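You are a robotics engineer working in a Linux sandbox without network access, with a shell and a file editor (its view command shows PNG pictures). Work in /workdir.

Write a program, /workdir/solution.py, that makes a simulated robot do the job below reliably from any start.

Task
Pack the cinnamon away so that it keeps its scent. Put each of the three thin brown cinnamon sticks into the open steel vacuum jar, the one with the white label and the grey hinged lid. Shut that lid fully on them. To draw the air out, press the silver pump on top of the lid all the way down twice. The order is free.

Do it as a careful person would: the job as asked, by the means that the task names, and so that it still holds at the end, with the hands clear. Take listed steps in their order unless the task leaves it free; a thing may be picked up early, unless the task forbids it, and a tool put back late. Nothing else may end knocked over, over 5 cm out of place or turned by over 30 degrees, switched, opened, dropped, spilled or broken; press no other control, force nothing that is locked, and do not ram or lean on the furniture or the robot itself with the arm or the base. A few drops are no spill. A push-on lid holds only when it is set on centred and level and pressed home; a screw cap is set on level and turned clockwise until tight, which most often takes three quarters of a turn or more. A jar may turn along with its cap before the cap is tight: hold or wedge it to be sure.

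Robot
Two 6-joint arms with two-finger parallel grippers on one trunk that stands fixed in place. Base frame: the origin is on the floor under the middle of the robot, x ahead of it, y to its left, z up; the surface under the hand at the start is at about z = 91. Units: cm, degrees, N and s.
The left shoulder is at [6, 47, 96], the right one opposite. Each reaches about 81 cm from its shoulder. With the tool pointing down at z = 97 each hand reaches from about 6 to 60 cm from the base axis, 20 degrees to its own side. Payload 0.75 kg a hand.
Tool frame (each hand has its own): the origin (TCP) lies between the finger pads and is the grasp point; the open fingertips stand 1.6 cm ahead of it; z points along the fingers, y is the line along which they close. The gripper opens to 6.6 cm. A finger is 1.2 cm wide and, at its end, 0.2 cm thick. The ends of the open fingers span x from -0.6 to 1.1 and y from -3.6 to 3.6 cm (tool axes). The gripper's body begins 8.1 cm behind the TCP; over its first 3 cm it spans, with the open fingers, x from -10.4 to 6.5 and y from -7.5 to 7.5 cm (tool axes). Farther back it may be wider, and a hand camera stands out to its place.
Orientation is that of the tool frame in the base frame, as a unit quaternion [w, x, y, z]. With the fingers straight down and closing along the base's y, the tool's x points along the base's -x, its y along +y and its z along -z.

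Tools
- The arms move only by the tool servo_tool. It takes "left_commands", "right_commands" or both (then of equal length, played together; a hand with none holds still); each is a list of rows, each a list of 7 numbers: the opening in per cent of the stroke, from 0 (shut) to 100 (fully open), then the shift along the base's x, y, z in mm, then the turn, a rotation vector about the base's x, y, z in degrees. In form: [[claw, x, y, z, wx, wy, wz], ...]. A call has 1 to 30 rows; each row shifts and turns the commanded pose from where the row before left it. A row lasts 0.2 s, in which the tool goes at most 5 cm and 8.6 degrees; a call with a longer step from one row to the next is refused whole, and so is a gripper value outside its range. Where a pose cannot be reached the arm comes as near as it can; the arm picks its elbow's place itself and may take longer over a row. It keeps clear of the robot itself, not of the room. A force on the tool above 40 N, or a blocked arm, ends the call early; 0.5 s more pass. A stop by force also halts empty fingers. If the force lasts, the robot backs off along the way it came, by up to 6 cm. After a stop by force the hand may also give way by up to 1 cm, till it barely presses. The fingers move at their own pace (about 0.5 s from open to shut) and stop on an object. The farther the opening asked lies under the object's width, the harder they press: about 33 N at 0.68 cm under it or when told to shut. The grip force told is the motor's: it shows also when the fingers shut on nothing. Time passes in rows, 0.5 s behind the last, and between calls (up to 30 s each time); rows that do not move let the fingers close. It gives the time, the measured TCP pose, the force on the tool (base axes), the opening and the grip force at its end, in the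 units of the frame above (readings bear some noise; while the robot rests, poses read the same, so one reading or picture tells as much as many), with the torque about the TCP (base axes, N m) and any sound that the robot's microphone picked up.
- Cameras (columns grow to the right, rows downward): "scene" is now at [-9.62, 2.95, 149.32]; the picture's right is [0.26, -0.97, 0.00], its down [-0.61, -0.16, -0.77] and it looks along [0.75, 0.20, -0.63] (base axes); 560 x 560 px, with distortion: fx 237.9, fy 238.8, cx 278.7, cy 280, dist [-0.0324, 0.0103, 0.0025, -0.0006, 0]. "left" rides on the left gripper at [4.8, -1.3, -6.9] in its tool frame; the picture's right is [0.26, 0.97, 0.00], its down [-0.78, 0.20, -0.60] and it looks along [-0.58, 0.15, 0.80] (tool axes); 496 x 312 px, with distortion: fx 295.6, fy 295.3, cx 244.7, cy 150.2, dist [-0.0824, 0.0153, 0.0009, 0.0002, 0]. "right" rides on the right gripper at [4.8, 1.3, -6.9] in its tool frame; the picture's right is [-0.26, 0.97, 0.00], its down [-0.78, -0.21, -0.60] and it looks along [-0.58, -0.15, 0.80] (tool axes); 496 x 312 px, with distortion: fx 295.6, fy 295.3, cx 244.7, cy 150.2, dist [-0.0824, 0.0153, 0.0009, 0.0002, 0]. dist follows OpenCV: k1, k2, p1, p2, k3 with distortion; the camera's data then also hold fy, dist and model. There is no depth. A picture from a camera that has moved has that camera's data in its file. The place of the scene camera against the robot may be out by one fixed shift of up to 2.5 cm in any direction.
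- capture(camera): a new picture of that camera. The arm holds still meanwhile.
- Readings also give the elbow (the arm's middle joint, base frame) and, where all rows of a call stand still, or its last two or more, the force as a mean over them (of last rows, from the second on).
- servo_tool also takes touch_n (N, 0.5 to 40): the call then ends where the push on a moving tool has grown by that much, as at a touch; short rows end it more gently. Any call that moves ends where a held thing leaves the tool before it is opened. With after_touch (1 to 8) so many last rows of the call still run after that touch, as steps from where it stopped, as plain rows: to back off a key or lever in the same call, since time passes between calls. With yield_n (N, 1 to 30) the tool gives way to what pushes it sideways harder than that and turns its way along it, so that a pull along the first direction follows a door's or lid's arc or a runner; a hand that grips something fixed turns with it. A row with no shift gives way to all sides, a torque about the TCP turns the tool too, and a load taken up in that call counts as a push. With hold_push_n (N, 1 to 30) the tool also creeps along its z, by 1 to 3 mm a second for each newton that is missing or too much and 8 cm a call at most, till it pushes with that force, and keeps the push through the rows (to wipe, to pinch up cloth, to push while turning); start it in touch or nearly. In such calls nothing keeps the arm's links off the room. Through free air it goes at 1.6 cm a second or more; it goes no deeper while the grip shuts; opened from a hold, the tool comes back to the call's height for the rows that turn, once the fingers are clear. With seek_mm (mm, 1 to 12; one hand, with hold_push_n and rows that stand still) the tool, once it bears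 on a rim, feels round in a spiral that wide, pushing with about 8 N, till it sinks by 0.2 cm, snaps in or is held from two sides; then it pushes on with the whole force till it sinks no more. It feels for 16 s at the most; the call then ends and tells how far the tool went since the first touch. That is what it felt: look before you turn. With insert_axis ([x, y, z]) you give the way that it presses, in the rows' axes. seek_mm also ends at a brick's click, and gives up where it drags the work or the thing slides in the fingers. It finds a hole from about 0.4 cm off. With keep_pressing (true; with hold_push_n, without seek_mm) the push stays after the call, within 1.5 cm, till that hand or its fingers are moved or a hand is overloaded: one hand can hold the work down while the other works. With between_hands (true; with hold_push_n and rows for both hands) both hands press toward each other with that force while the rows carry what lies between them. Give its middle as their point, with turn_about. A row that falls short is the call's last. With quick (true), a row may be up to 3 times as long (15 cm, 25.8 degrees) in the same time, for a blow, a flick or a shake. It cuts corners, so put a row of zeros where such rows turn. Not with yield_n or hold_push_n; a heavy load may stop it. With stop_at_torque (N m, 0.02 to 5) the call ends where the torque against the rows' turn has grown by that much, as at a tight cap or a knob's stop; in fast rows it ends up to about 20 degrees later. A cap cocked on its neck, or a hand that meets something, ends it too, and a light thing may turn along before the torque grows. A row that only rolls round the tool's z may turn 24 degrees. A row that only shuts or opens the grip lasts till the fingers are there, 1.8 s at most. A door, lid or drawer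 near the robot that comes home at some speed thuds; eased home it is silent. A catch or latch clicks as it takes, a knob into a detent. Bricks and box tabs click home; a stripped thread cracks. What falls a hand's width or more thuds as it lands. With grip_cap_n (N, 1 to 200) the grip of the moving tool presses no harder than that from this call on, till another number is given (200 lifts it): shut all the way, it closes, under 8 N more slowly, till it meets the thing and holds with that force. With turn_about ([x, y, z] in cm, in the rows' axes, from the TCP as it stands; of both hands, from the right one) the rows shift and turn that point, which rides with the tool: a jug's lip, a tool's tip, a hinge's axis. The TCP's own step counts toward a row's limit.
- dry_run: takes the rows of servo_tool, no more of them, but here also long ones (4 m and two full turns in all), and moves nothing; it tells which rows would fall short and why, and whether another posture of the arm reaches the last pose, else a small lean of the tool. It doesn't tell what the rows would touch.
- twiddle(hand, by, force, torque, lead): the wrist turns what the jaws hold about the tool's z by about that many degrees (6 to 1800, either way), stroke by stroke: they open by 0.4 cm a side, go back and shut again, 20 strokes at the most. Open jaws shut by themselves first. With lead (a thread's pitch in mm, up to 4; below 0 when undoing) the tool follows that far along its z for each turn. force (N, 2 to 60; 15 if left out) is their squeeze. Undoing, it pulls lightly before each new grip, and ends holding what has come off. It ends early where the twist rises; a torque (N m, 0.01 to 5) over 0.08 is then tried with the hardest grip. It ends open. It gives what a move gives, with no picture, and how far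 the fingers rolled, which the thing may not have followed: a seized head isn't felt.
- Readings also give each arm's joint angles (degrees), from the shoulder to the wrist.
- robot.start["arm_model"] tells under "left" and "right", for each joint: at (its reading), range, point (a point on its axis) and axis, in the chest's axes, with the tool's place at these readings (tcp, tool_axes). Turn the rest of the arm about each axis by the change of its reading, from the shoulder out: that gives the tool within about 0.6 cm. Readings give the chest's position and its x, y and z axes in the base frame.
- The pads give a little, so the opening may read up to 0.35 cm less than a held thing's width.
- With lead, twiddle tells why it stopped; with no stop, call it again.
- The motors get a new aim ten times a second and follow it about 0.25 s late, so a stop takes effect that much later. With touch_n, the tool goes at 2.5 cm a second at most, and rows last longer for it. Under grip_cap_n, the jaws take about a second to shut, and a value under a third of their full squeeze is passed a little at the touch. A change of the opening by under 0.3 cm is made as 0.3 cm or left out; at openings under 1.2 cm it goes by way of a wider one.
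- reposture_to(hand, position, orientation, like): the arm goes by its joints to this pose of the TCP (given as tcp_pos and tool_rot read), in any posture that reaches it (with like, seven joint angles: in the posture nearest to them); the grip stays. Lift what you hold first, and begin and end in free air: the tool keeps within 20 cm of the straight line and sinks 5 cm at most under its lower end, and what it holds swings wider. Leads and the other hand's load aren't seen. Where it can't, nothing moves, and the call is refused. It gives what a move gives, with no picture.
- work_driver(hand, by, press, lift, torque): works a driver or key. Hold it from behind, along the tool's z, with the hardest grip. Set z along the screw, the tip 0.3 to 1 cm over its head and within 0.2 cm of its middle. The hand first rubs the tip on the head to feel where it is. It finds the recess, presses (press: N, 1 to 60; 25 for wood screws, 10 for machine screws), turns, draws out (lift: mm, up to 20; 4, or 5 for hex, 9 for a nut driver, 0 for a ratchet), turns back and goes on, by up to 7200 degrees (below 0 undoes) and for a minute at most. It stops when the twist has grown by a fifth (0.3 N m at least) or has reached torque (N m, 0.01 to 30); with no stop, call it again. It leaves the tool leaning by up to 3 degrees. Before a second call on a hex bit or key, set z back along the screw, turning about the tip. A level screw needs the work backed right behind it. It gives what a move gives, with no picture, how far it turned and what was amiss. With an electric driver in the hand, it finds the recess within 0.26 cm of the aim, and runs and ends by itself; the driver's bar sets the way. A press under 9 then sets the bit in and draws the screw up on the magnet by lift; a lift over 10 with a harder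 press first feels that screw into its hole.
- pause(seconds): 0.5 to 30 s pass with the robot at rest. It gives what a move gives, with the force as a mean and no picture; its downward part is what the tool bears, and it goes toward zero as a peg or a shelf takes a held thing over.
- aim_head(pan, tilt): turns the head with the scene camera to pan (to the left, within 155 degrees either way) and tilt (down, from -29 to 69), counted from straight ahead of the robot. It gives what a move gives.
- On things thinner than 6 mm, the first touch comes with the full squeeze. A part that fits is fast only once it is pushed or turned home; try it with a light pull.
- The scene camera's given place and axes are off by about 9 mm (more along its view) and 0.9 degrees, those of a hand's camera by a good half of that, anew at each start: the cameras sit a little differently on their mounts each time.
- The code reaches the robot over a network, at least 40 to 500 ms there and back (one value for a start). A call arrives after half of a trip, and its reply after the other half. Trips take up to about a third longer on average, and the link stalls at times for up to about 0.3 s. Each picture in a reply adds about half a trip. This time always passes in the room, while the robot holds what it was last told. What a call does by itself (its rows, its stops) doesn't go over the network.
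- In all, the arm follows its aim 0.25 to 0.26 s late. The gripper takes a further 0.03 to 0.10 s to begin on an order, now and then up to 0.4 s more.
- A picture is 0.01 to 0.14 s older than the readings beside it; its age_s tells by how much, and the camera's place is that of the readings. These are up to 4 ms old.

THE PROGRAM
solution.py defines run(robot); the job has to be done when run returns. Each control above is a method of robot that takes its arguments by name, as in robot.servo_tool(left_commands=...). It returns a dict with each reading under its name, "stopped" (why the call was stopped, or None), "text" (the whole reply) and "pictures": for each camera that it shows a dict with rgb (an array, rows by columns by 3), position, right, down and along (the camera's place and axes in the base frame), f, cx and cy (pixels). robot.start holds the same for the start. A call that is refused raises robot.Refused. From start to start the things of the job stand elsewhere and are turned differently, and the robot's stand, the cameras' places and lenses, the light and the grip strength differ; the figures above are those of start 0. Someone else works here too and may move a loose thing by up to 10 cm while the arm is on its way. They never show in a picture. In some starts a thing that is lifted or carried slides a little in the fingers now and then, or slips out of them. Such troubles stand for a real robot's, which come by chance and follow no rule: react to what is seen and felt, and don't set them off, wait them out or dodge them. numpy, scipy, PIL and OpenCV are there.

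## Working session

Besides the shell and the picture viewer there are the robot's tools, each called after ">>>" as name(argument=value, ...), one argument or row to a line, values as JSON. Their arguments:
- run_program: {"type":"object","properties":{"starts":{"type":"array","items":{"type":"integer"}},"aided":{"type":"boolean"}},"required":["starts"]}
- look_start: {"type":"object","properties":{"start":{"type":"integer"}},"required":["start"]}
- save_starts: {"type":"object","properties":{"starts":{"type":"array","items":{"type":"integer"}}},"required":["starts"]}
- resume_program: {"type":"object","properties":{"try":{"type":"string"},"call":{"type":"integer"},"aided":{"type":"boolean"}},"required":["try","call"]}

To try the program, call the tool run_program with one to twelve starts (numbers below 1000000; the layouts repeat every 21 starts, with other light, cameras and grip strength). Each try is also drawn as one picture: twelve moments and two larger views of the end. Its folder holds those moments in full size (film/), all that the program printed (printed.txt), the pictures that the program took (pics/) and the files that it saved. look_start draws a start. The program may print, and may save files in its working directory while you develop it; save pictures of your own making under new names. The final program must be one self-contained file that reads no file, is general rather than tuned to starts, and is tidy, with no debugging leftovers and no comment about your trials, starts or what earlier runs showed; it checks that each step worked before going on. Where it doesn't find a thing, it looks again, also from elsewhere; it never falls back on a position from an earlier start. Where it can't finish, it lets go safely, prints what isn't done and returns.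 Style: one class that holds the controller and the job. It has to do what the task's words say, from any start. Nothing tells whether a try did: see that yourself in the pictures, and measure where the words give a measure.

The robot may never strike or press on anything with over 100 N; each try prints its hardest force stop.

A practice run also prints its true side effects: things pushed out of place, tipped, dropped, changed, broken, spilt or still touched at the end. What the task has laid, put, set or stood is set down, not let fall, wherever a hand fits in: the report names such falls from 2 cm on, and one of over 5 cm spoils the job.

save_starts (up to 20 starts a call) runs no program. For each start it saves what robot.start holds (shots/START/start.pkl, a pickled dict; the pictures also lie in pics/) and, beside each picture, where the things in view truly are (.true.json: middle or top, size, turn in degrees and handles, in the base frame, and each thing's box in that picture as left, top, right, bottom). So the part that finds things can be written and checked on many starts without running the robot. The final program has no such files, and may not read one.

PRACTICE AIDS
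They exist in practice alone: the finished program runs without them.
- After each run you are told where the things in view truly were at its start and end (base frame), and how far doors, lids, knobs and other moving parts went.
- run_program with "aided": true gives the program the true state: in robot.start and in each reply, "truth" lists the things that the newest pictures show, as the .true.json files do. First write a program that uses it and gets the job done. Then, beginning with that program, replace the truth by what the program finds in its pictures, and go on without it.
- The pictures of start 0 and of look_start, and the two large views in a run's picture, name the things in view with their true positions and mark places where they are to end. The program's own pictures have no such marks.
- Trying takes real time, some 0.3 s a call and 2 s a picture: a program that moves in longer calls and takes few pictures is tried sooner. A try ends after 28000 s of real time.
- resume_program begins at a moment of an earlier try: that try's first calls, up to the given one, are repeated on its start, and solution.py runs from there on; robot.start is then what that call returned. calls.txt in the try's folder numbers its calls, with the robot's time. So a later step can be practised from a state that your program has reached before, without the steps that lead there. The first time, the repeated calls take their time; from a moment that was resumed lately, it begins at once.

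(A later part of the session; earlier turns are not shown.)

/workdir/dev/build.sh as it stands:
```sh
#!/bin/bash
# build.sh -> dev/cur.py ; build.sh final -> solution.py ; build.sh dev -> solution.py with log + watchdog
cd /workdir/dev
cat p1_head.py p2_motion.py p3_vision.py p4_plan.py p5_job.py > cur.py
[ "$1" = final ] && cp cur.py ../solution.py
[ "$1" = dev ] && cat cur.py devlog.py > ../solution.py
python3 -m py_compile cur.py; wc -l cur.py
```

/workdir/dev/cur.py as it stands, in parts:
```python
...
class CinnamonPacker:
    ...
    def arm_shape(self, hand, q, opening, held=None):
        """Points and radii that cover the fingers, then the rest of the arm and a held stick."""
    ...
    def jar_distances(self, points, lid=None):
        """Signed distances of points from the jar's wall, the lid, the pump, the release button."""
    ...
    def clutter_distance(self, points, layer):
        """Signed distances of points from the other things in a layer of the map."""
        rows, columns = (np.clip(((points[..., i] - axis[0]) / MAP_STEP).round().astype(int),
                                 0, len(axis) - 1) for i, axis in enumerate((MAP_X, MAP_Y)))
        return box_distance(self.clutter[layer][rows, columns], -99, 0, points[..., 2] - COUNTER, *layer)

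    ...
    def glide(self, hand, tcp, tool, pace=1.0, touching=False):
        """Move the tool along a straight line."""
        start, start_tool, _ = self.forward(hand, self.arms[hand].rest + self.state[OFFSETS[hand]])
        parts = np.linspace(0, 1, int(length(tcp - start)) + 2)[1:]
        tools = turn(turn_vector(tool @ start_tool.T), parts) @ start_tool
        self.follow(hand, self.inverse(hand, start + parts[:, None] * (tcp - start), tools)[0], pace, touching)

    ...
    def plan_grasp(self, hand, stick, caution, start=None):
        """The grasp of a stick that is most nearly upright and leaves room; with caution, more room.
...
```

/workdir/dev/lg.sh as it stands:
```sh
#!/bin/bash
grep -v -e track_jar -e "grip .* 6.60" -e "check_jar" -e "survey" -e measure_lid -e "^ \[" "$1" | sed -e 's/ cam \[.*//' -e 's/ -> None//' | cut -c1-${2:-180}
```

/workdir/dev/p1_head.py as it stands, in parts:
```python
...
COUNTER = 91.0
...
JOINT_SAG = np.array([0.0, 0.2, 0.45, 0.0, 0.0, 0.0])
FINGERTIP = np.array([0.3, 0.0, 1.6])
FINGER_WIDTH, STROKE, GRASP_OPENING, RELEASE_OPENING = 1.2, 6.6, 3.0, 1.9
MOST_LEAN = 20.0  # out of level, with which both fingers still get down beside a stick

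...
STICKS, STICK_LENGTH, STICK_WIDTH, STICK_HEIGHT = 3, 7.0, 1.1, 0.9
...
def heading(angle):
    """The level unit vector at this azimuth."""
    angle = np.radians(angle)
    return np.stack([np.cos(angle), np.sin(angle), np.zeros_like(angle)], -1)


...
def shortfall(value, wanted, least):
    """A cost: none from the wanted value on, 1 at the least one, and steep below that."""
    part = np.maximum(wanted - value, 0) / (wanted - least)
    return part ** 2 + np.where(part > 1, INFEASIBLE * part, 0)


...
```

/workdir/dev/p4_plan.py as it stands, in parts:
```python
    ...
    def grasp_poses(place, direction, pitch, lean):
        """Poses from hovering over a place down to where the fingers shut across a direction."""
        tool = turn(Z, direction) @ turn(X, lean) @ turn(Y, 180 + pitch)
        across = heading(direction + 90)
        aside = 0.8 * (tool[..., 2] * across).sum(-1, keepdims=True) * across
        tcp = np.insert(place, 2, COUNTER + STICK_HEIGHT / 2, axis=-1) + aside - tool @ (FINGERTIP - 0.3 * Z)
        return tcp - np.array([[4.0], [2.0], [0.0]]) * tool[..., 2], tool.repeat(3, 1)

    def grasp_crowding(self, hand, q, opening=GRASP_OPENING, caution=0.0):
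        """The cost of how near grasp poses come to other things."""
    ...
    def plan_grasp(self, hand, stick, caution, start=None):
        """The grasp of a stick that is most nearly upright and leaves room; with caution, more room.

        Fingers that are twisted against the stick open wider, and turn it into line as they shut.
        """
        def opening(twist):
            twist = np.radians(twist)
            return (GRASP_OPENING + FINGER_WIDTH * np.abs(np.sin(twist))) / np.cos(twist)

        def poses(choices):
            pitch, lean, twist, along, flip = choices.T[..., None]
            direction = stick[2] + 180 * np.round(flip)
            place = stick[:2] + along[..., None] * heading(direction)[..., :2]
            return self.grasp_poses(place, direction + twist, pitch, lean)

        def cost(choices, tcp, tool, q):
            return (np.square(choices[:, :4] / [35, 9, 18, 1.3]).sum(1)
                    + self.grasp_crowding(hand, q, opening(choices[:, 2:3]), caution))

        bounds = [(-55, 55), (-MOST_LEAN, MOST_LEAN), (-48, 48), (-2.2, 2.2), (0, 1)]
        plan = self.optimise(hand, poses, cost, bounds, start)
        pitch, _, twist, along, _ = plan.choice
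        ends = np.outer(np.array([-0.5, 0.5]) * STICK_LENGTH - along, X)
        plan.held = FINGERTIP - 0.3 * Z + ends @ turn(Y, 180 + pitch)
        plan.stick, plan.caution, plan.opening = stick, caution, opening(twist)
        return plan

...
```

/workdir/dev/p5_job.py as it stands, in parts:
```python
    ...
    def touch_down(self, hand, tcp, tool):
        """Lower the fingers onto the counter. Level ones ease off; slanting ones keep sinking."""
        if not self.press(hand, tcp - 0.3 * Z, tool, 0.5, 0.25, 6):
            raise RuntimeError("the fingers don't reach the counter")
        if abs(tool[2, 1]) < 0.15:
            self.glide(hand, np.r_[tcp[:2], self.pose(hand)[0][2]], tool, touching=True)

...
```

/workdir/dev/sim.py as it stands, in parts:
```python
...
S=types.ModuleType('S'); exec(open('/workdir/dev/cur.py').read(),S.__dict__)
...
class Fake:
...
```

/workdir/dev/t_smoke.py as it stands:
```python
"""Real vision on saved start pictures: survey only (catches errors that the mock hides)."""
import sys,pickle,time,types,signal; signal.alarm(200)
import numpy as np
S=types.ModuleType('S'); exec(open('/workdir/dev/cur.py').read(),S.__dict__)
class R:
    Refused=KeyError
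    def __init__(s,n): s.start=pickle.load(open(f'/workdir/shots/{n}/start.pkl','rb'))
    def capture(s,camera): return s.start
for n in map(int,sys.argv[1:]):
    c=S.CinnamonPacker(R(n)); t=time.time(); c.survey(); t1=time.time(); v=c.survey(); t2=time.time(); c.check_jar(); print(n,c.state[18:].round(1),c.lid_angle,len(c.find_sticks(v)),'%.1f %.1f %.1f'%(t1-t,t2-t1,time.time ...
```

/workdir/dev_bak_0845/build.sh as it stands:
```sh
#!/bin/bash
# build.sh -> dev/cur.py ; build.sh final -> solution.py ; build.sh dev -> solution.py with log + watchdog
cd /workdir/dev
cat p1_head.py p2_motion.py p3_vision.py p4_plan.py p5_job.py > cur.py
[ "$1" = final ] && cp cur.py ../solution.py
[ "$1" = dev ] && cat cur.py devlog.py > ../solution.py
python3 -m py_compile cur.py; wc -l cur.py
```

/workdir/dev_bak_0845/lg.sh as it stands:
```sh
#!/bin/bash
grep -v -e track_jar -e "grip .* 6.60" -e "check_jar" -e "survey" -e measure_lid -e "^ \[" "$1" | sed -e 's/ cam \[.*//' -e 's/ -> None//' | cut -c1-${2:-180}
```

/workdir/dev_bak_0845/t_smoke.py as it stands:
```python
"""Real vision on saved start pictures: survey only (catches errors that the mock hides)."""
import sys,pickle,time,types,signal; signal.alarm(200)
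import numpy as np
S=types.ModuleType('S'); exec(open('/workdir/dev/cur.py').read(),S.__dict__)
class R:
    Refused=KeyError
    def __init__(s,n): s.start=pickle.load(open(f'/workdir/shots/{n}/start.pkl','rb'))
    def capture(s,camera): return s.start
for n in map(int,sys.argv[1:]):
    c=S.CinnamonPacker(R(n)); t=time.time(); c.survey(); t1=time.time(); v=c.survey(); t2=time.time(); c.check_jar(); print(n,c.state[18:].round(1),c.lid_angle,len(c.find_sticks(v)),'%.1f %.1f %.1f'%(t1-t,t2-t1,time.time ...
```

>>> run_program(
  starts=[25,28,29,36],
  aided=true,
)

```text
start 25: the program ran to its end; ended at 225 s after 136 calls; force stops 1, the hardest at 41 N; side effects: cinnamon stick on the floor; cinnamon stick broken; picture: runs/012_start25/film.png
truly, at the start (base frame, cm): cinnamon stick middle [45.0, 13.1, 91.4], turned 139.0 degrees; vacuum jar middle [36.9, 1.0, 97.5], turned -76.0 degrees; cinnamon stick middle [39.1, 24.9, 91.4], turned 92.0 degrees; cinnamon stick middle [33.1, -14.3, 91.4], turned -56.0 degrees; vacuum jar lid middle [45.7, 3.2, 109.6], turned to 110.0 degrees (shut 0.0, open 110.0); bread slice middle [38.3, -43.5, 92.9]; sponge middle [38.0, 40.0, 92.5]; bread board middle [38.5, -37.0, 91.6], turned 90.0 degrees; bread slice middle [38.3, -30.5, 92.9]; toaster browning dial middle [51.2, -43.0, 94.8], turned to 100.0 degrees (shut 0.0, open 250.0); toaster cancel button middle [51.5, -37.0, 94.8], slid to -0.0 (shut 0.0, open 0.2); toaster lever middle [62.1, -40.0, 103.6], slid to -0.0 (shut 0.0, open 7.6); toaster middle [65.2, -40.0, 100.5], turned -90.0 degrees; plate drawer middle [50.3, -46.1, 76.6], slid to 0.0 (shut 0.0, open 39.0)
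truly, at the end (base frame, cm): cinnamon stick middle [45.0, 13.1, 91.4], turned 139.0 degrees; vacuum jar middle [36.9, 1.0, 97.5], turned -76.0 degrees; cinnamon stick middle [33.1, -14.3, 91.4], turned -56.0 degrees; vacuum jar lid middle [45.7, 3.2, 109.6], turned to 110.0 degrees (shut 0.0, open 110.0); sponge middle [38.0, 40.0, 92.5]; dishwasher program dial middle [31.3, 18.3, 77.7], turned to 0.0 degrees (shut 0.0, open 240.0); bread slice middle [38.3, -43.5, 92.9]; bread board middle [38.5, -37.0, 91.6], turned 90.0 degrees; bread slice middle [38.3, -30.5, 92.9]; toaster browning dial middle [51.2, -43.0, 94.8], turned to 100.0 degrees (shut 0.0, open 250.0); toaster cancel button middle [51.5, -37.0, 94.8], slid to -0.0 (shut 0.0, open 0.2); toaster lever middle [62.1, -40.0, 103.6], slid to -0.0 (shut 0.0, open 7.6); sandwich press plate middle [64.3, 4.0, 100.3], turned to -0.0 degrees (shut 0.0, open 100.0); sandwich press switch middle [52.9, -7.0, 93.8], turned to -7.0 degrees (shut -7.0, open 7.0); sandwich press middle [66.6, 4.0, 94.4], turned -90.0 degrees; toaster middle [65.2, -40.0, 100.5], turned -90.0 degrees
truly, parts that move: vacuum jar lid turns from 0 (shut) to 110 (open) degrees: 110 at the start, 110 to 110 on the way, 110 at the end; toaster browning dial turns from 0 (shut) to 250 (open) degrees: 100 at the start, 100 to 100 on the way, 100 at the end; toaster cancel button slides from 0 (shut) to 2 (open) mm: -0 at the start, -0 to -0 on the way, -0 at the end; toaster lever slides from 0 (shut) to 76 (open) mm: -0 at the start, -0 to -0 on the way, -0 at the end; plate drawer slides from 0 (shut) to 390 (open) mm: 0 at the start, 0 to 0 on the way, 0 at the end; sandwich press switch turns from -7 (shut) to 7 (open) degrees: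 -7 at the start, -7 to -7 on the way, -7 at the end; sandwich press plate turns from 0 (shut) to 100 (open) degrees: -0 at the start, -0 to -0 on the way, -0 at the end; dishwasher program dial turns from 0 (shut) to 240 (open) degrees: 0 at the start, 0 to 0 on the way, 0 at the end
stick [37.92 24.78  3.61  0.97] 10.011366367933487
[ 0. -0. 30.] True w 0.7 in tool [0.6  0.44 1.36] plan [0.3 0.  1.3] yaw err -3
[ 25.   0. -45.] True w 0.7 in tool [ 0.72 -0.03  1.98] plan [0.3 0.  1.3] yaw err -1
[35.  0. 35.] True w 0.7 in tool [0.37 0.36 1.67] plan [0.3 0.  1.3] yaw err 0
[ -0. -20.  -0.] True w 0.7 in tool [0.98 0.25 1.06] plan [0.3 0.  1.3] yaw err -1
[-25.  20.  26.] True w 0.66 in tool [ 0.09 -0.56  1.34] plan [0.3 0.  1.3] yaw err 2
[-25. -20.  26.] stopped in row 3 (left hand): the held thing left the tool; the commanded pose is now the measured one w 0.0 in tool [-9.98 10.26  2.92] plan [0.3 0.  1.3] yaw err -25
(-25, -20, 26) ERR stopped in row 1 (left hand): the force on the tool passed its limit at 41 N (the readings are from after the stop); the commanded pose is now the measured one
[-25. -14. -35.] the stick is no longer in its place w 4.48 in tool [ -2.01 -13.37   9.86] plan [0.3 0.  1.3] yaw err 36
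(-38, -13, -24) infeasible
(0, -24, 0) infeasible
(-25, -10, -45) infeasible
(-35, -16, 0) infeasible
(20, 16, 30) infeasible
end: packed 0 strokes 0 t 221.9 pics 27

start 28: the program ran to its end; ended at 381 s after 230 calls; force stops 3, the hardest at 40 N; side effects: none; picture: runs/012_start28/film.png
truly, at the start (base frame, cm): cinnamon stick middle [45.7, 22.8, 91.4], turned -87.0 degrees; vacuum jar middle [40.3, -0.8, 97.5], turned 6.0 degrees; cinnamon stick middle [46.9, 15.1, 91.4], turned 28.0 degrees; cinnamon stick middle [37.9, -17.4, 91.4], turned -28.0 degrees; vacuum jar lid middle [39.4, 8.3, 109.6], turned to 110.0 degrees (shut 0.0, open 110.0); vacuum jar pump middle [39.0, 11.6, 108.3], slid to -0.0 (shut 0.0, open 2.0); bread slice middle [38.3, -48.5, 92.9]; bread board middle [38.5, -42.0, 91.6], turned 90.0 degrees; bread slice middle [38.3, -35.5, 92.9]; sponge middle [38.0, 35.0, 92.5]; toaster browning dial middle [51.2, -48.0, 94.8], turned to 100.0 degrees (shut 0.0, open 250.0); toaster cancel button middle [51.5, -42.0, 94.8], slid to -0.0 (shut 0.0, open 0.2); toaster lever middle [62.1, -45.0, 103.6], slid to -0.0 (shut 0.0, open 7.6); toaster middle [65.2, -45.0, 100.5], turned -90.0 degrees; spray bottle middle [43.0, 84.0, 104.5], turned -150.0 degrees; bread bin lid middle [69.8, 61.0, 104.8], turned to -0.0 degrees (shut 0.0, open 98.0)
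truly, at the end (base frame, cm): cinnamon stick middle [45.7, 22.8, 91.4], turned -87.0 degrees; vacuum jar middle [40.3, -0.8, 97.5], turned 6.0 degrees; cinnamon stick middle [46.9, 15.1, 91.4], turned 28.0 degrees; cinnamon stick middle [38.2, -16.0, 91.4], turned -109.0 degrees; vacuum jar lid middle [39.4, 8.3, 109.6], turned to 110.0 degrees (shut 0.0, open 110.0); vacuum jar pump middle [39.0, 11.6, 108.3], slid to -0.0 (shut 0.0, open 2.0); sandwich press switch middle [52.9, -12.0, 93.8], turned to -7.0 degrees (shut -7.0, open 7.0); bread slice middle [38.3, -35.5, 92.9]; bread board middle [38.5, -42.0, 91.6], turned 90.0 degrees; sponge middle [38.0, 35.0, 92.5]; sandwich press plate middle [64.3, -1.0, 100.3], turned to -0.0 degrees (shut 0.0, open 100.0); bread slice middle [38.3, -48.5, 92.9]; sandwich press middle [66.6, -1.0, 94.4], turned -90.0 degrees; toaster browning dial middle [51.2, -48.0, 94.8], turned to 100.0 degrees (shut 0.0, open 250.0); dishwasher program dial middle [31.3, 13.3, 77.7], turned to 0.0 degrees (shut 0.0, open 240.0); toaster middle [65.2, -45.0, 100.5], turned -90.0 degrees
truly, parts that move: vacuum jar lid turns from 0 (shut) to 110 (open) degrees: 110 at the start, 110 to 110 on the way, 110 at the end; vacuum jar pump slides from 0 (shut) to 20 (open) mm: -0 at the start, -0 to -0 on the way, -0 at the end; toaster browning dial turns from 0 (shut) to 250 (open) degrees: 100 at the start, 100 to 100 on the way, 100 at the end; toaster cancel button slides from 0 (shut) to 2 (open) mm: -0 at the start, -0 to -0 on the way, -0 at the end; toaster lever slides from 0 (shut) to 76 (open) mm: -0 at the start, -0 to -0 on the way, -0 at the end; bread bin lid turns from 0 (shut) to 98 (open) degrees: -0 at the start, -0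 to -0 on the way, -0 at the end; sandwich press switch turns from -7 (shut) to 7 (open) degrees: -7 at the start, -7 to -7 on the way, -7 at the end; sandwich press plate turns from 0 (shut) to 100 (open) degrees: -0 at the start, -0 to -0 on the way, -0 at the end
stick [ 37.17 -16.73  62.67   0.96] 7.039906426295369
[ 0.  0. 30.] True w 0.81 in tool [-0.55  0.23  0.94] plan [0.3 0.  1.3] yaw err -1
[-25.   0. -45.] True w 0.81 in tool [ 0.89 -0.49  1.05] plan [0.3 0.  1.3] yaw err -2
[-35.   0. -35.] True w 0.81 in tool [-0.29 -0.65  1.55] plan [0.3 0.  1.3] yaw err -2
[ 0. 20. -0.] True w 0.81 in tool [ 0.57 -0.46  0.63] plan [0.3 0.  1.3] yaw err 2
[ 25. -20.  26.] True w 0.78 in tool [0.1  0.37 1.  ] plan [0.3 0.  1.3] yaw err 0
[-25. -20.  26.] True w 0.81 in tool [ 1.23 -0.52  1.23] plan [0.31 0.   1.3 ] yaw err 0
[ 25.  14. -35.] True w 0.78 in tool [0.56 0.75 0.95] plan [0.3 0.  1.3] yaw err 1
[-38. -13. -24.] True w 0.78 in tool [ 0.34 -0.69  1.42] plan [0.3 0.  1.3] yaw err -0
[-0. 24. -0.] stopped in row 1 (right hand): the force on the tool passed its limit at 40 N (the readings are from after the stop); the commanded pose is now the measured one w 1.44 in tool [ 0.3  -0.39  1.08] plan [0.3 0.  1.3] yaw err 0
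[-25. -10. -45.] stopped in row 1 (right hand): the force on the tool passed its limit at 40 N (the readings are from after the stop); the commanded pose is now the measured one w 4.11 in tool [0.2  0.67 1.42] plan [0.3 0.  1.3] yaw err -1
[-35. -16.  -0.] True w 0.78 in tool [0.44 0.21 1.03] plan [0.3 0.  1.3] yaw err -1
[-20. -16.  30.] stopped in row 1 (right hand): the force on the tool passed its limit at 40 N (the readings are from after the stop); the commanded pose is now the measured one w 2.48 in tool [0.85 0.7  1.07] plan [0.3 0.  1.3] yaw err -24
end: packed 0 strokes 0 t 380.1 pics 37

start 29: the program ran to its end; ended at 317 s after 225 calls; force stops 4, the hardest at 47 N; side effects: none; picture: runs/012_start29/film.png
truly, at the start (base frame, cm): cinnamon stick middle [46.3, 3.8, 91.4], turned -66.0 degrees; vacuum jar middle [39.3, -10.4, 97.5], turned -37.0 degrees; cinnamon stick middle [41.2, 23.9, 91.4], turned 25.0 degrees; cinnamon stick middle [37.0, -20.8, 91.4], turned 90.0 degrees; vacuum jar lid middle [44.8, -3.1, 109.6], turned to 110.0 degrees (shut 0.0, open 110.0); bread slice middle [38.3, -43.5, 92.9]; sponge middle [38.0, 40.0, 92.5]; bread board middle [38.5, -37.0, 91.6], turned 90.0 degrees; bread slice middle [38.3, -30.5, 92.9]; toaster browning dial middle [51.2, -43.0, 94.8], turned to 100.0 degrees (shut 0.0, open 250.0); toaster cancel button middle [51.5, -37.0, 94.8], slid to -0.0 (shut 0.0, open 0.2); toaster lever middle [62.1, -40.0, 103.6], slid to -0.0 (shut 0.0, open 7.6); toaster middle [65.2, -40.0, 100.5], turned -90.0 degrees; plate drawer middle [50.3, -46.1, 76.6], slid to 0.0 (shut 0.0, open 39.0)
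truly, at the end (base frame, cm): cinnamon stick middle [46.3, 3.8, 91.4], turned -66.0 degrees; vacuum jar middle [39.3, -10.4, 97.5], turned -37.0 degrees; cinnamon stick middle [42.9, 23.4, 91.4], turned -114.0 degrees; cinnamon stick middle [37.0, -20.8, 91.4], turned 90.0 degrees; vacuum jar lid middle [44.8, -3.1, 109.6], turned to 110.0 degrees (shut 0.0, open 110.0); sponge middle [38.0, 40.0, 92.5]; dishwasher program dial middle [31.3, 18.3, 77.7], turned to 0.0 degrees (shut 0.0, open 240.0); bread slice middle [38.3, -43.5, 92.9]; bread board middle [38.5, -37.0, 91.6], turned 90.0 degrees; bread slice middle [38.3, -30.5, 92.9]; toaster browning dial middle [51.2, -43.0, 94.8], turned to 100.0 degrees (shut 0.0, open 250.0); sandwich press plate middle [64.3, 4.0, 100.3], turned to -0.0 degrees (shut 0.0, open 100.0); toaster cancel button middle [51.5, -37.0, 94.8], slid to -0.0 (shut 0.0, open 0.2); sandwich press middle [66.6, 4.0, 94.4], turned -90.0 degrees; toaster lever middle [62.1, -40.0, 103.6], slid to -0.0 (shut 0.0, open 7.6); toaster middle [65.2, -40.0, 100.5], turned -90.0 degrees
truly, parts that move: vacuum jar lid turns from 0 (shut) to 110 (open) degrees: 110 at the start, 110 to 110 on the way, 110 at the end; toaster browning dial turns from 0 (shut) to 250 (open) degrees: 100 at the start, 100 to 100 on the way, 100 at the end; toaster cancel button slides from 0 (shut) to 2 (open) mm: -0 at the start, -0 to -0 on the way, -0 at the end; toaster lever slides from 0 (shut) to 76 (open) mm: -0 at the start, -0 to -0 on the way, -0 at the end; plate drawer slides from 0 (shut) to 390 (open) mm: 0 at the start, 0 to 0 on the way, 0 at the end; sandwich press plate turns from 0 (shut) to 100 (open) degrees: -0 at the start, -0 to -0 on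 the way, -0 at the end; dishwasher program dial turns from 0 (shut) to 240 (open) degrees: 0 at the start, 0 to 0 on the way, 0 at the end; sandwich press switch turns from -7 (shut) to 7 (open) degrees: -7 at the start, -7 to -7 on the way, -7 at the end
stick [ 41.09  24.22 113.8    0.92] 12.0
[  0.  -0. -30.] True w 0.82 in tool [ 1.08 -0.03  1.24] plan [0.3 0.  1.3] yaw err 2
[-25.  -0. -45.] True w 0.82 in tool [ 0.33 -0.23  1.45] plan [0.3 0.  1.3] yaw err -1
[ 35.  -0. -35.] True w 0.81 in tool [0.43 0.22 1.86] plan [0.3 0.  1.3] yaw err 2
[  0. -20.  -0.] True w 0.82 in tool [ 0.66 -0.26  1.14] plan [0.3 0.  1.3] yaw err -3
[-25.  20.  26.] stopped in row 1 (left hand): the force on the tool passed its limit at 40 N (the readings are from after the stop); the commanded pose is now the measured one w 2.2 in tool [ 0.54 -0.07  1.68] plan [0.3 0.  1.3] yaw err -19
[-25. -20.  26.] stopped in row 1 (left hand): the force on the tool passed its limit at 47 N (the readings are from after the stop); the commanded pose is now the measured one w 2.32 in tool [ 0.47 -0.11  1.78] plan [0.3 0.  1.3] yaw err -23
[-25.  14.  35.] True w 0.82 in tool [0.   0.23 1.48] plan [0.3 0.  1.3] yaw err 1
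[-38. -13. -24.] stopped in row 1 (left hand): the force on the tool passed its limit at 40 N (the readings are from after the stop); the commanded pose is now the measured one w 1.76 in tool [ 0.81 -0.19  1.4 ] plan [0.3 0.  1.3] yaw err 16
[-0. 24.  0.] True w 0.8 in tool [0.31 0.23 1.07] plan [0.3 0.  1.3] yaw err 1
[ 25.  10. -45.] stopped in row 1 (left hand): the force on the tool passed its limit at 40 N (the readings are from after the stop); the commanded pose is now the measured one w 4.55 in tool [-0.12 -0.15  1.49] plan [0.3 0.  1.3] yaw err 2
[-35.  16.  -0.] True w 0.8 in tool [ 0.5  -0.22  1.14] plan [0.3 0.  1.3] yaw err 0
[ 20. -16. -30.] True w 0.8 in tool [0.73 0.16 1.66] plan [0.3 0.  1.3] yaw err -0
end: packed 0 strokes 0 t 317.0 pics 37

start 36: the program ran to its end; ended at 284 s after 184 calls; force stops 1, the hardest at 40 N; side effects: none; picture: runs/012_start36/film.png
truly, at the start (base frame, cm): cinnamon stick middle [42.5, 31.4, 91.4], turned -74.0 degrees; vacuum jar middle [44.6, 8.4, 97.5], turned -3.0 degrees; cinnamon stick middle [49.8, 23.1, 91.4], turned 154.0 degrees; cinnamon stick middle [38.0, -4.7, 91.4], turned -84.0 degrees; vacuum jar lid middle [45.1, 17.5, 109.6], turned to 110.0 degrees (shut 0.0, open 110.0); vacuum jar pump middle [45.3, 20.8, 108.3], slid to -0.0 (shut 0.0, open 2.0); bread slice middle [43.3, -43.5, 92.9]; sponge middle [43.0, 40.0, 92.5]; bread board middle [43.5, -37.0, 91.6], turned 90.0 degrees; bread slice middle [43.3, -30.5, 92.9]; toaster browning dial middle [56.2, -43.0, 94.8], turned to 100.0 degrees (shut 0.0, open 250.0); toaster cancel button middle [56.5, -37.0, 94.8], slid to -0.0 (shut 0.0, open 0.2); toaster lever middle [67.1, -40.0, 103.6], slid to -0.0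 (shut 0.0, open 7.6); toaster middle [70.2, -40.0, 100.5], turned -90.0 degrees
truly, at the end (base frame, cm): cinnamon stick middle [42.5, 31.4, 91.4], turned -74.0 degrees; vacuum jar middle [44.6, 8.4, 97.5], turned -3.0 degrees; cinnamon stick middle [50.9, 22.7, 91.4], turned -179.0 degrees; cinnamon stick middle [38.0, -4.7, 91.4], turned -84.0 degrees; vacuum jar lid middle [45.1, 17.5, 109.6], turned to 110.0 degrees (shut 0.0, open 110.0); vacuum jar pump middle [45.3, 20.8, 108.3], slid to -0.0 (shut 0.0, open 2.0); sponge middle [43.0, 40.0, 92.5]; dishwasher program dial middle [36.3, 18.3, 77.7], turned to 0.0 degrees (shut 0.0, open 240.0); bread slice middle [43.3, -43.5, 92.9]; bread board middle [43.5, -37.0, 91.6], turned 90.0 degrees; sandwich press plate middle [69.3, 4.0, 100.3], turned to -0.0 degrees (shut 0.0, open 100.0); bread slice middle [43.3, -30.5, 92.9]; sandwich press middle [71.6, 4.0, 94.4], turned -90.0 degrees; toaster browning dial middle [56.2, -43.0, 94.8], turned to 100.0 degrees (shut 0.0, open 250.0); sandwich press switch middle [57.9, -7.0, 93.8], turned to -7.0 degrees (shut -7.0, open 7.0); toaster cancel button middle [56.5, -37.0, 94.8], slid to -0.0 (shut 0.0, open 0.2)
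truly, parts that move: vacuum jar lid turns from 0 (shut) to 110 (open) degrees: 110 at the start, 110 to 110 on the way, 110 at the end; vacuum jar pump slides from 0 (shut) to 20 (open) mm: -0 at the start, -0 to -0 on the way, -0 at the end; toaster browning dial turns from 0 (shut) to 250 (open) degrees: 100 at the start, 100 to 100 on the way, 100 at the end; toaster cancel button slides from 0 (shut) to 2 (open) mm: -0 at the start, -0 to -0 on the way, -0 at the end; toaster lever slides from 0 (shut) to 76 (open) mm: -0 at the start, -0 to -0 on the way, -0 at the end; sandwich press switch turns from -7 (shut) to 7 (open) degrees: -7 at the start, -7 to -7 on the way, -7 at the end; dishwasher program dial turns from 0 (shut) to 240 (open) degrees: 0 at the start, 0 to 0 on the way, 0 at the end; sandwich press plate turns from 0 (shut) to 100 (open) degrees: -0 at the start, -0 to -0 on the way, -0 at the end
stick [49.21 23.55 63.62  0.86] 6.001156370744768
(0, 0, 30) infeasible
[25. -0. 45.] True w 0.66 in tool [-0.41 -0.09  1.22] plan [0.3 0.  1.3] yaw err 0
[ 35.  -0. -35.] True w 0.66 in tool [ 0.06 -0.02  1.4 ] plan [0.3 0.  1.3] yaw err -1
(0, 20, 0) infeasible
[ 25. -20.  26.] True w 0.63 in tool [ 0.2  -0.22  1.41] plan [0.38 0.   1.34] yaw err 0
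[25. 20. 26.] True w 0.63 in tool [0.51 0.07 1.6 ] plan [0.3 0.  1.3] yaw err -1
[ 25.  14. -35.] True w 0.72 in tool [0.38 0.01 1.38] plan [0.33 0.   1.31] yaw err -0
[-38. -13. -24.] True w 0.63 in tool [0.11 0.02 1.63] plan [0.18 0.   1.39] yaw err -0
(0, -24, 0) infeasible
[ 25. -10.  45.] stopped in row 1 (left hand): the force on the tool passed its limit at 40 N (the readings are from after the stop); the commanded pose is now the measured one w 2.52 in tool [ 0.03 -0.08  1.38] plan [0.57 0.   1.43] yaw err -5
[-35. -16.   0.] True w 0.63 in tool [-0.2  -0.05  1.88] plan [0.3 0.  1.3] yaw err 1
[ 20. -16. -30.] stopped in row 1 (left hand): the held thing left the tool; the commanded pose is now the measured one w 0.0 in tool [-0.23 -0.5   1.93] plan [0.58 0.   1.4 ] yaw err 20
end: packed 0 strokes 0 t 283.3 pics 31
```

```bash
cd /workdir/dev; cat > /tmp/t5.py <<'E'
import sys; A=sys.argv; sys.argv=['x']; exec(open('/workdir/dev/sim.py').read().split("if __name__")[0])
np.set_printoptions(suppress=True, precision=1, linewidth=200)
src=open('/workdir/dev/cur.py').read()
for n in map(int,A[2:]):
    f=Fake(n,int(A[1])); c=f.w; opt=c.optimise
    for x in f.sticks:
        out=[]
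        for lean,tw in ((0.01,52),(5,52),(20,5)):
            c.optimise=lambda h,p,co,b,start=None: opt(h,p,lambda ch,*a: co(ch,*a)-(ch[:,2]/18)**2+(ch[:,2]/35)**2,[(-60,60),(-lean,lean),(-tw,tw),(-2.5,2.5),(0,1)],start)
            p=min([c.plan_grasp(h,np.r_[x,1],0) for h in S.HANDS],key=lambda p:p.cost)
            P,r=c.arm_shape(p.hand,p.q,p.opening); hd=(c.clutter_distance(P,S.HANDLES)-r).min(); jd=(np.minimum.reduce(c.jar_distances(P))-r).min()
            out.append(f'{p.hand[0]} {p.cost:.1f} {p.choice[:4]} h{hd:.1f} j{jd:.1f}')
            if p.cost<4: break
        if len(out)>1: print(n,x[:2],' | '.join(out),flush=True)
E
export OMP_NUM_THREADS=1; (timeout 550 python3 /tmp/t5.py 0 $(seq 0 20) > /tmp/g1.txt 2>&1 &  timeout 550 python3 /tmp/t5.py 1 $(seq 0 39) > /tmp/g2.txt 2>&1; wait); cat /tmp/g1.txt; echo; cat /tmp/g2.txt
```

```text
4 [45.  13.1] l 8.2 [-27.2  -0.  -52.    2.1] h1.6 j1.0 | l 5.3 [-26.9  -5.  -52.    1.5] h1.8 j1.5 | l 12.2 [  7.4 -20.    4.9  -2.3] h0.5 j1.3

1 [44.5 10.3] l 19.4 [-48.8   0.   37.6  -2.5] h0.4 j0.7 | l 19.7 [-48.7  -0.8  38.6  -2.5] h0.4 j0.7 | l 16.8 [ 17.8 -15.5   4.7   2.5] h0.0 j0.5
2 [ 36.3 -13.7] r 7.1 [ 38.6   0.  -33.    1.5] h2.0 j1.0 | r 7.2 [ 38.6  -1.6 -36.8   1.2] h3.0 j1.0 | r 7.5 [36.7 11.9  4.9  1.5] h2.0 j0.9
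8 [46.   0.2] l 846.7 [18.6  0.  25.2  2.4] h-1.3 j1.4 | l 829.2 [18.3 -1.8 29.8  2.5] h-1.2 j0.9 | l 872.8 [  9.7 -19.3   5.    2.3] h-1.4 j0.5
11 [47.6 -3.6] r 4.1 [-42.   -0.   37.3  -0.7] h2.0 j1.6 | r 3.4 [-40.3   4.9  35.1   0.1] h1.8 j1.7
12 [47.4  2.4] l 329.2 [-49.2   0.  -52.    2.5] h1.5 j0.5 | l 13.6 [-48.3  -2.1 -52.    2.1] h1.7 j0.6 | l 738.6 [  0.7 -19.1   2.8  -1.9] h-0.9 j0.9
12 [ 47.9 -14.2] r 4.9 [-37.1   0.   23.   -1.4] h2.0 j1.1 | r 4.9 [-37.3   1.3  21.7  -1.3] h2.0 j1.0 | r 5.7 [-40.5   7.7   5.   -1.3] h2.9 j1.0
19 [47.5 16.7] l 4.2 [ -9.6   0.  -35.3   0.9] h0.7 j1.7 | l 2.7 [-12.8  -5.  -30.7   0.8] h1.3 j1.6
27 [39.8 10.5] l 5.0 [ 36.5   0.  -46.   -0.8] h5.3 j1.2 | l 4.2 [ 33.5   5.  -46.4  -0.5] h4.8 j1.5 | l 6.9 [-8.3 20.   5.   0.2] h1.8 j1.2
28 [44.7 11.2] l 4.4 [ 36.   -0.  -48.6  -0.7] h3.3 j1.4 | l 3.0 [-10.4  -4.9 -20.1   0.6] h1.0 j1.5
30 [49.7 12.2] l 824.3 [-19.    0.   45.5  -1. ] h-1.2 j1.7 | l 766.4 [17.3 -2.9 25.  -1.6] h-1.0 j1.1 | l 737.3 [  0.3 -18.1   3.4   2.2] h-0.9 j0.6
35 [45.6  5.4] l 827.7 [-18.8   0.   44.   -1.9] h-1.2 j1.4 | l 815.3 [-20.7   1.1  44.1  -1.7] h-1.2 j1.1 | l 771.3 [  0.  -19.4  -4.3   2.4] h-1.0 j1.2
```

```bash
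cd /workdir; for r in 28 29; do dev/lg.sh runs/012_start$r/log.txt 150 | grep -A16 -E "> pick .* -?10\. +-?45\." | grep -v -e plan_ -e travel -e find_st -e follow_jar -e TRUE; done; dev/lg.sh runs/012_start29/log.txt 150 | grep -A16 -E "> pick .* -?0\. +-?45\." | grep -v -e plan_ -e travel -e find_st -e follow_jar -e TRUE
```

```text
> pick <right cost 8.0 [-25.  -10.  -45.    0.    0.9]> t=303
  grip right 5.44 5.48
    follow right [[  27.29   14.56   93.69   28.05   73.45 -120.48]] tip [ 38.99 -19.19  95.12] err [-0.04  0.11  0.36] F [-16.4, -8.2, -4.2] w 5.48 t
  grip right 5.44 5.48
  follow right arr(3, 6) tip [ 38.58 -18.15  92.84] err [ 0.02 -0.27 -0.13] F [5.3, 2.3, 5.4] w 5.48 t 314.1
  > press right [ 38.28 -17.55  92.44] arr(3, 3) 0.50 0.25 6 t=314
    follow right arr(3, 6) tip [ 38.31 -17.26  91.44] err [ 0.13 -0.19  0.55] F [8.1, -2.6, 19.2] w 5.59 t 315.9
    follow right [[  30.55   17.61   97.57   29.6    65.31 -120.02]] tip [ 38.3  -17.24  91.48] err [ 0.12 -0.17  0.84] F [8.2, -3.0, 21.9] w 5.59 t 3
  <press -> True 
  TEXT stopped in row 1 (right hand): the force on the tool passed its limit at 40 N (the readings are from after the stop); the commanded pose is now
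  ! grip: stopped in row 1 (right hand): the force on the tool passed its limit at 40 N (the readings are from after the stop); the commanded pose is 
! pick: stopped in row 1 (right hand): the force on the tool passed its limit at 40 N (the readings are from after the stop); the commanded pose is no
follow right arr(2, 6) tip [ 38.63 -18.06  93.35] err [ 0.07 -0.18  0.38] F [-1.2, -0.2, -9.2] w 1.44 t 320.1
> pick <left cost 8.0 [ 25.   10.  -45.   -0.    0.9]> t=246
  grip left 5.44 5.4
    follow left arr(2, 6) tip [40.89 23.29 94.65] err [-0.22 -0.19 -0.11] F [10.3, -8.1, 0.0] w 5.4 t 251.6
  grip left 5.44 5.4
  follow left arr(2, 6) tip [41.56 23.32 93.03] err [-0.21 -0.08  0.06] F [-0.2, -0.8, 5.8] w 5.4 t 254.2
  > press left [41.68 23.31 92.19] arr(3, 3) 0.50 0.25 6 t=254
    follow left arr(3, 6) tip [42.52 23.25 91.62] err [-0.12  0.08  0.74] F [-12.4, 4.2, 20.4] w 5.48 t 255.8
    follow left [[  38.33    5.34  115.88  -17.93   35.21 -121.62]] tip [42.57 23.23 91.61] err [-0.08  0.06  0.98] F [-12.7, 3.7, 24.4] w 5.49 t 256.
  <press -> True 
  TEXT stopped in row 1 (left hand): the force on the tool passed its limit at 40 N (the readings are from after the stop); the commanded pose is now 
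  ! grip: stopped in row 1 (left hand): the force on the tool passed its limit at 40 N (the readings are from after the stop); the commanded pose is n
! pick: stopped in row 1 (left hand): the force on the tool passed its limit at 40 N (the readings are from after the stop); the commanded pose is now
> pick <left cost 6.8 [-25.   -0.  -45.   -0.    0.2]> t=56
  grip left 5.44 5.42
    follow left [[ 47.67  12.19  96.43 -26.27  72.63  96.93]] tip [39.82 22.75 94.55] err [-0.2  -0.02 -0.25] F [10.7, -12.2, 0.9] w 5.42 t 60.8
  grip left 5.44 5.42
  follow left arr(3, 6) tip [40.72 23.86 93.09] err [-0.   -0.07  0.1 ] F [0.5, -1.6, 5.8] w 5.42 t 62.9
  > press left [41.05 24.22 92.46] arr(3, 3) 0.50 0.25 6 t=63
    follow left arr(3, 6) tip [41.32 24.41 91.14] err [-0.04 -0.07  0.26] F [1.2, -7.2, 15.9] w 5.48 t 64.5
    follow left [[ 44.63  14.63 101.49 -27.78  64.65  97.86]] tip [41.33 24.34 91.15] err [-0.03 -0.15  0.52] F [0.5, -6.6, 18.8] w 5.51 t 65.3
  <press -> True 
  follow left [[ 44.63  14.2  101.02 -27.59  65.44  97.4 ]] tip [41.32 24.5  91.32] err [-0.03  0.01  0.17] F [-1.1, 0.4, -8.3] w 5.42 t 66.4
  grip left 1.50 1.52
  grip left 0 0.82
```

```bash
cd /workdir/dev; python3 - <<'E'
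def sub(f,a,b,n=1):
    s=open(f).read(); assert s.count(a)>=1,(f,a); s=s.replace(a,b); open(f,'w').write(s)
sub('p4_plan.py','''        across = heading(direction + 90)
        aside = 0.8 * (tool[..., 2] * across).sum(-1, keepdims=True) * across
        tcp = np.insert(place, 2, COUNTER + STICK_HEIGHT / 2, axis=-1) + aside - tool @ (FINGERTIP - 0.3 * Z)
''','''        tcp = np.insert(place, 2, COUNTER + STICK_HEIGHT / 2, axis=-1) - tool @ PINCH
''')
sub('p4_plan.py','plan.held = FINGERTIP - 0.3 * Z + ends','plan.held = PINCH + ends')
sub('p1_head.py','FINGERTIP = np.array([0.3, 0.0, 1.6])\n','FINGERTIP, PINCH = np.array([0.3, 0.0, 1.6]), np.array([0.3, 0.0, 1.3])\n')
sub('p1_head.py','MOST_LEAN = 20.0','MOST_LEAN = 4.0')
sub('p4_plan.py','''        def opening(twist):
            twist = np.radians(twist)
            return (GRASP_OPENING + FINGER_WIDTH * np.abs(np.sin(twist))) / np.cos(twist)
''','''        def opening(twist):
            cosine, sine, _ = heading(np.abs(twist)).T
            return np.minimum((GRASP_OPENING + FINGER_WIDTH * sine) / cosine, STROKE)
''')
sub('p4_plan.py','''            return (np.square(choices[:, :4] / [35, 9, 18, 1.3]).sum(1)
                    + self.grasp_crowding(hand, q, opening(choices[:, 2:3]), caution))
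''','''            _, _, twist, along, _ = np.abs(choices.T)
            cosine, sine, _ = heading(twist).T
            overhang = STICK_LENGTH / 2 - along - (FINGER_WIDTH + STICK_WIDTH * sine) / cosine / 2
            return (np.square(choices[:, :4] / [35, 4, 28, 2]).sum(1) + 2 * shortfall(overhang, 2.0, 0.7)
                    + self.grasp_crowding(hand, q, opening(twist)[:, None], caution))
''')
sub('p4_plan.py','(-48, 48)','(-52, 52)')
sub('p5_job.py','''        """Lower the fingers onto the counter. Level ones ease off; slanting ones keep sinking."""''','''        """Lower the fingers onto the counter, and ease off so that they can slide."""''')
sub('p5_job.py','''        if abs(tool[2, 1]) < 0.15:
            self.glide(hand, np.r_''','''        self.glide(hand, np.r_''')
E
./build.sh; export OMP_NUM_THREADS=1; (timeout 500 python3 t_grasp.py 0 11 > /tmp/g1.txt 2>&1 &  timeout 500 python3 t_grasp.py 11 21 > /tmp/g2.txt 2>&1; wait); cat /tmp/g1.txt /tmp/g2.txt
```

```text
1288 cur.py
0 [46. 19.] l 1.7 [-39.  -0.  14.  -1.] h1.7 j7.9 place 2.4
1 [45. 15.] l 1.5 [-36.  -1. -17.  -0.] h3.1 j2.0 place 2.8
2 
3 
4 [45. 13.] l 9.3 [-25.  -4. -52.   1.] h2.0 j1.0 place 3.4
5 [ 43. -10.] r 2.9 [36. -3. 27.  0.] h9.4 j1.8 place 4.1
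6 
7 
8 [46.  4.] l 3.4 [ 36.   0. -35.   0.] h1.3 j2.0 place 3.9
9 
10 [ 47. -12.] r 1.6 [-34.   0.  21.  -0.] h2.1 j2.0 place 3.4
11 
12 [ 47. -15.] r 2.4 [ 35.  -0. -26.   1.] h1.8 j3.5 place 2.4
13 
14 [ 42. -17.] r 1.8 [35. -1. -9.  0.] h2.0 j2.0 place 2.8
15 
16 
17 [ 46. -16.] r 3.2 [-34.  -1. -37.  -0.] h1.5 j5.1 place 2.6
18 
19 [50. 19.] l 4.8 [-41.  -1. -37.  -0.] h0.9 j2.8 place 3.0
20 [39.  9.] l 1.6 [  8.   3. -23.  -0.] h1.6 j4.9 place 4.4
```

```bash
cd /workdir/dev; export OMP_NUM_THREADS=1; ./build.sh dev; (timeout 200 python3 sim.py 4 6 0 log; timeout 200 python3 sim.py 12 15 1) & timeout 300 python3 t_smoke.py 3 22 | tail -5; wait
```

```text
1288 cur.py
3 [34.3 -8.7 -1.4] 110.0 2 1.4 0.8 1.3
22 [37.8 -0.5 37.2] 110.0 3 1.3 0.8 1.1
4 inside 3 lid 0.0 strokes 2 minc 0.86 t 177 calls 81 cpu 17
5 inside 3 lid 0.0 strokes 2 minc 1.19 t 181 calls 84 cpu 19
Setback: no arm has the reach and the room to take a stick
Setback: no arm has the reach and the room to take a stick
Setback: no arm has the reach and the room to take a stick
Setback: a stick is nowhere to be seen
Setback: a stick is nowhere to be seen
Setback: a stick is nowhere to be seen
Setback: a stick is nowhere to be seen
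Setback: a stick is nowhere to be seen
Setback: a stick is nowhere to be seen
Setback: a stick is nowhere to be seen
Setback: a stick is nowhere to be seen
Not done: put the three sticks into the jar; shut the lid; press the pump twice
12 inside 2 lid 110.0 strokes 0 minc 1.04 t 475 calls 153 cpu 50 [ 39.5 -12.7 112. ] [[47.4, 2.4, 240.5]]
13 inside 3 lid 0.0 strokes 2 minc 0.71 t 182 calls 86 cpu 15
14 inside 3 lid 0.0 strokes 2 minc 0.74 t 221 calls 99 cpu 38
```

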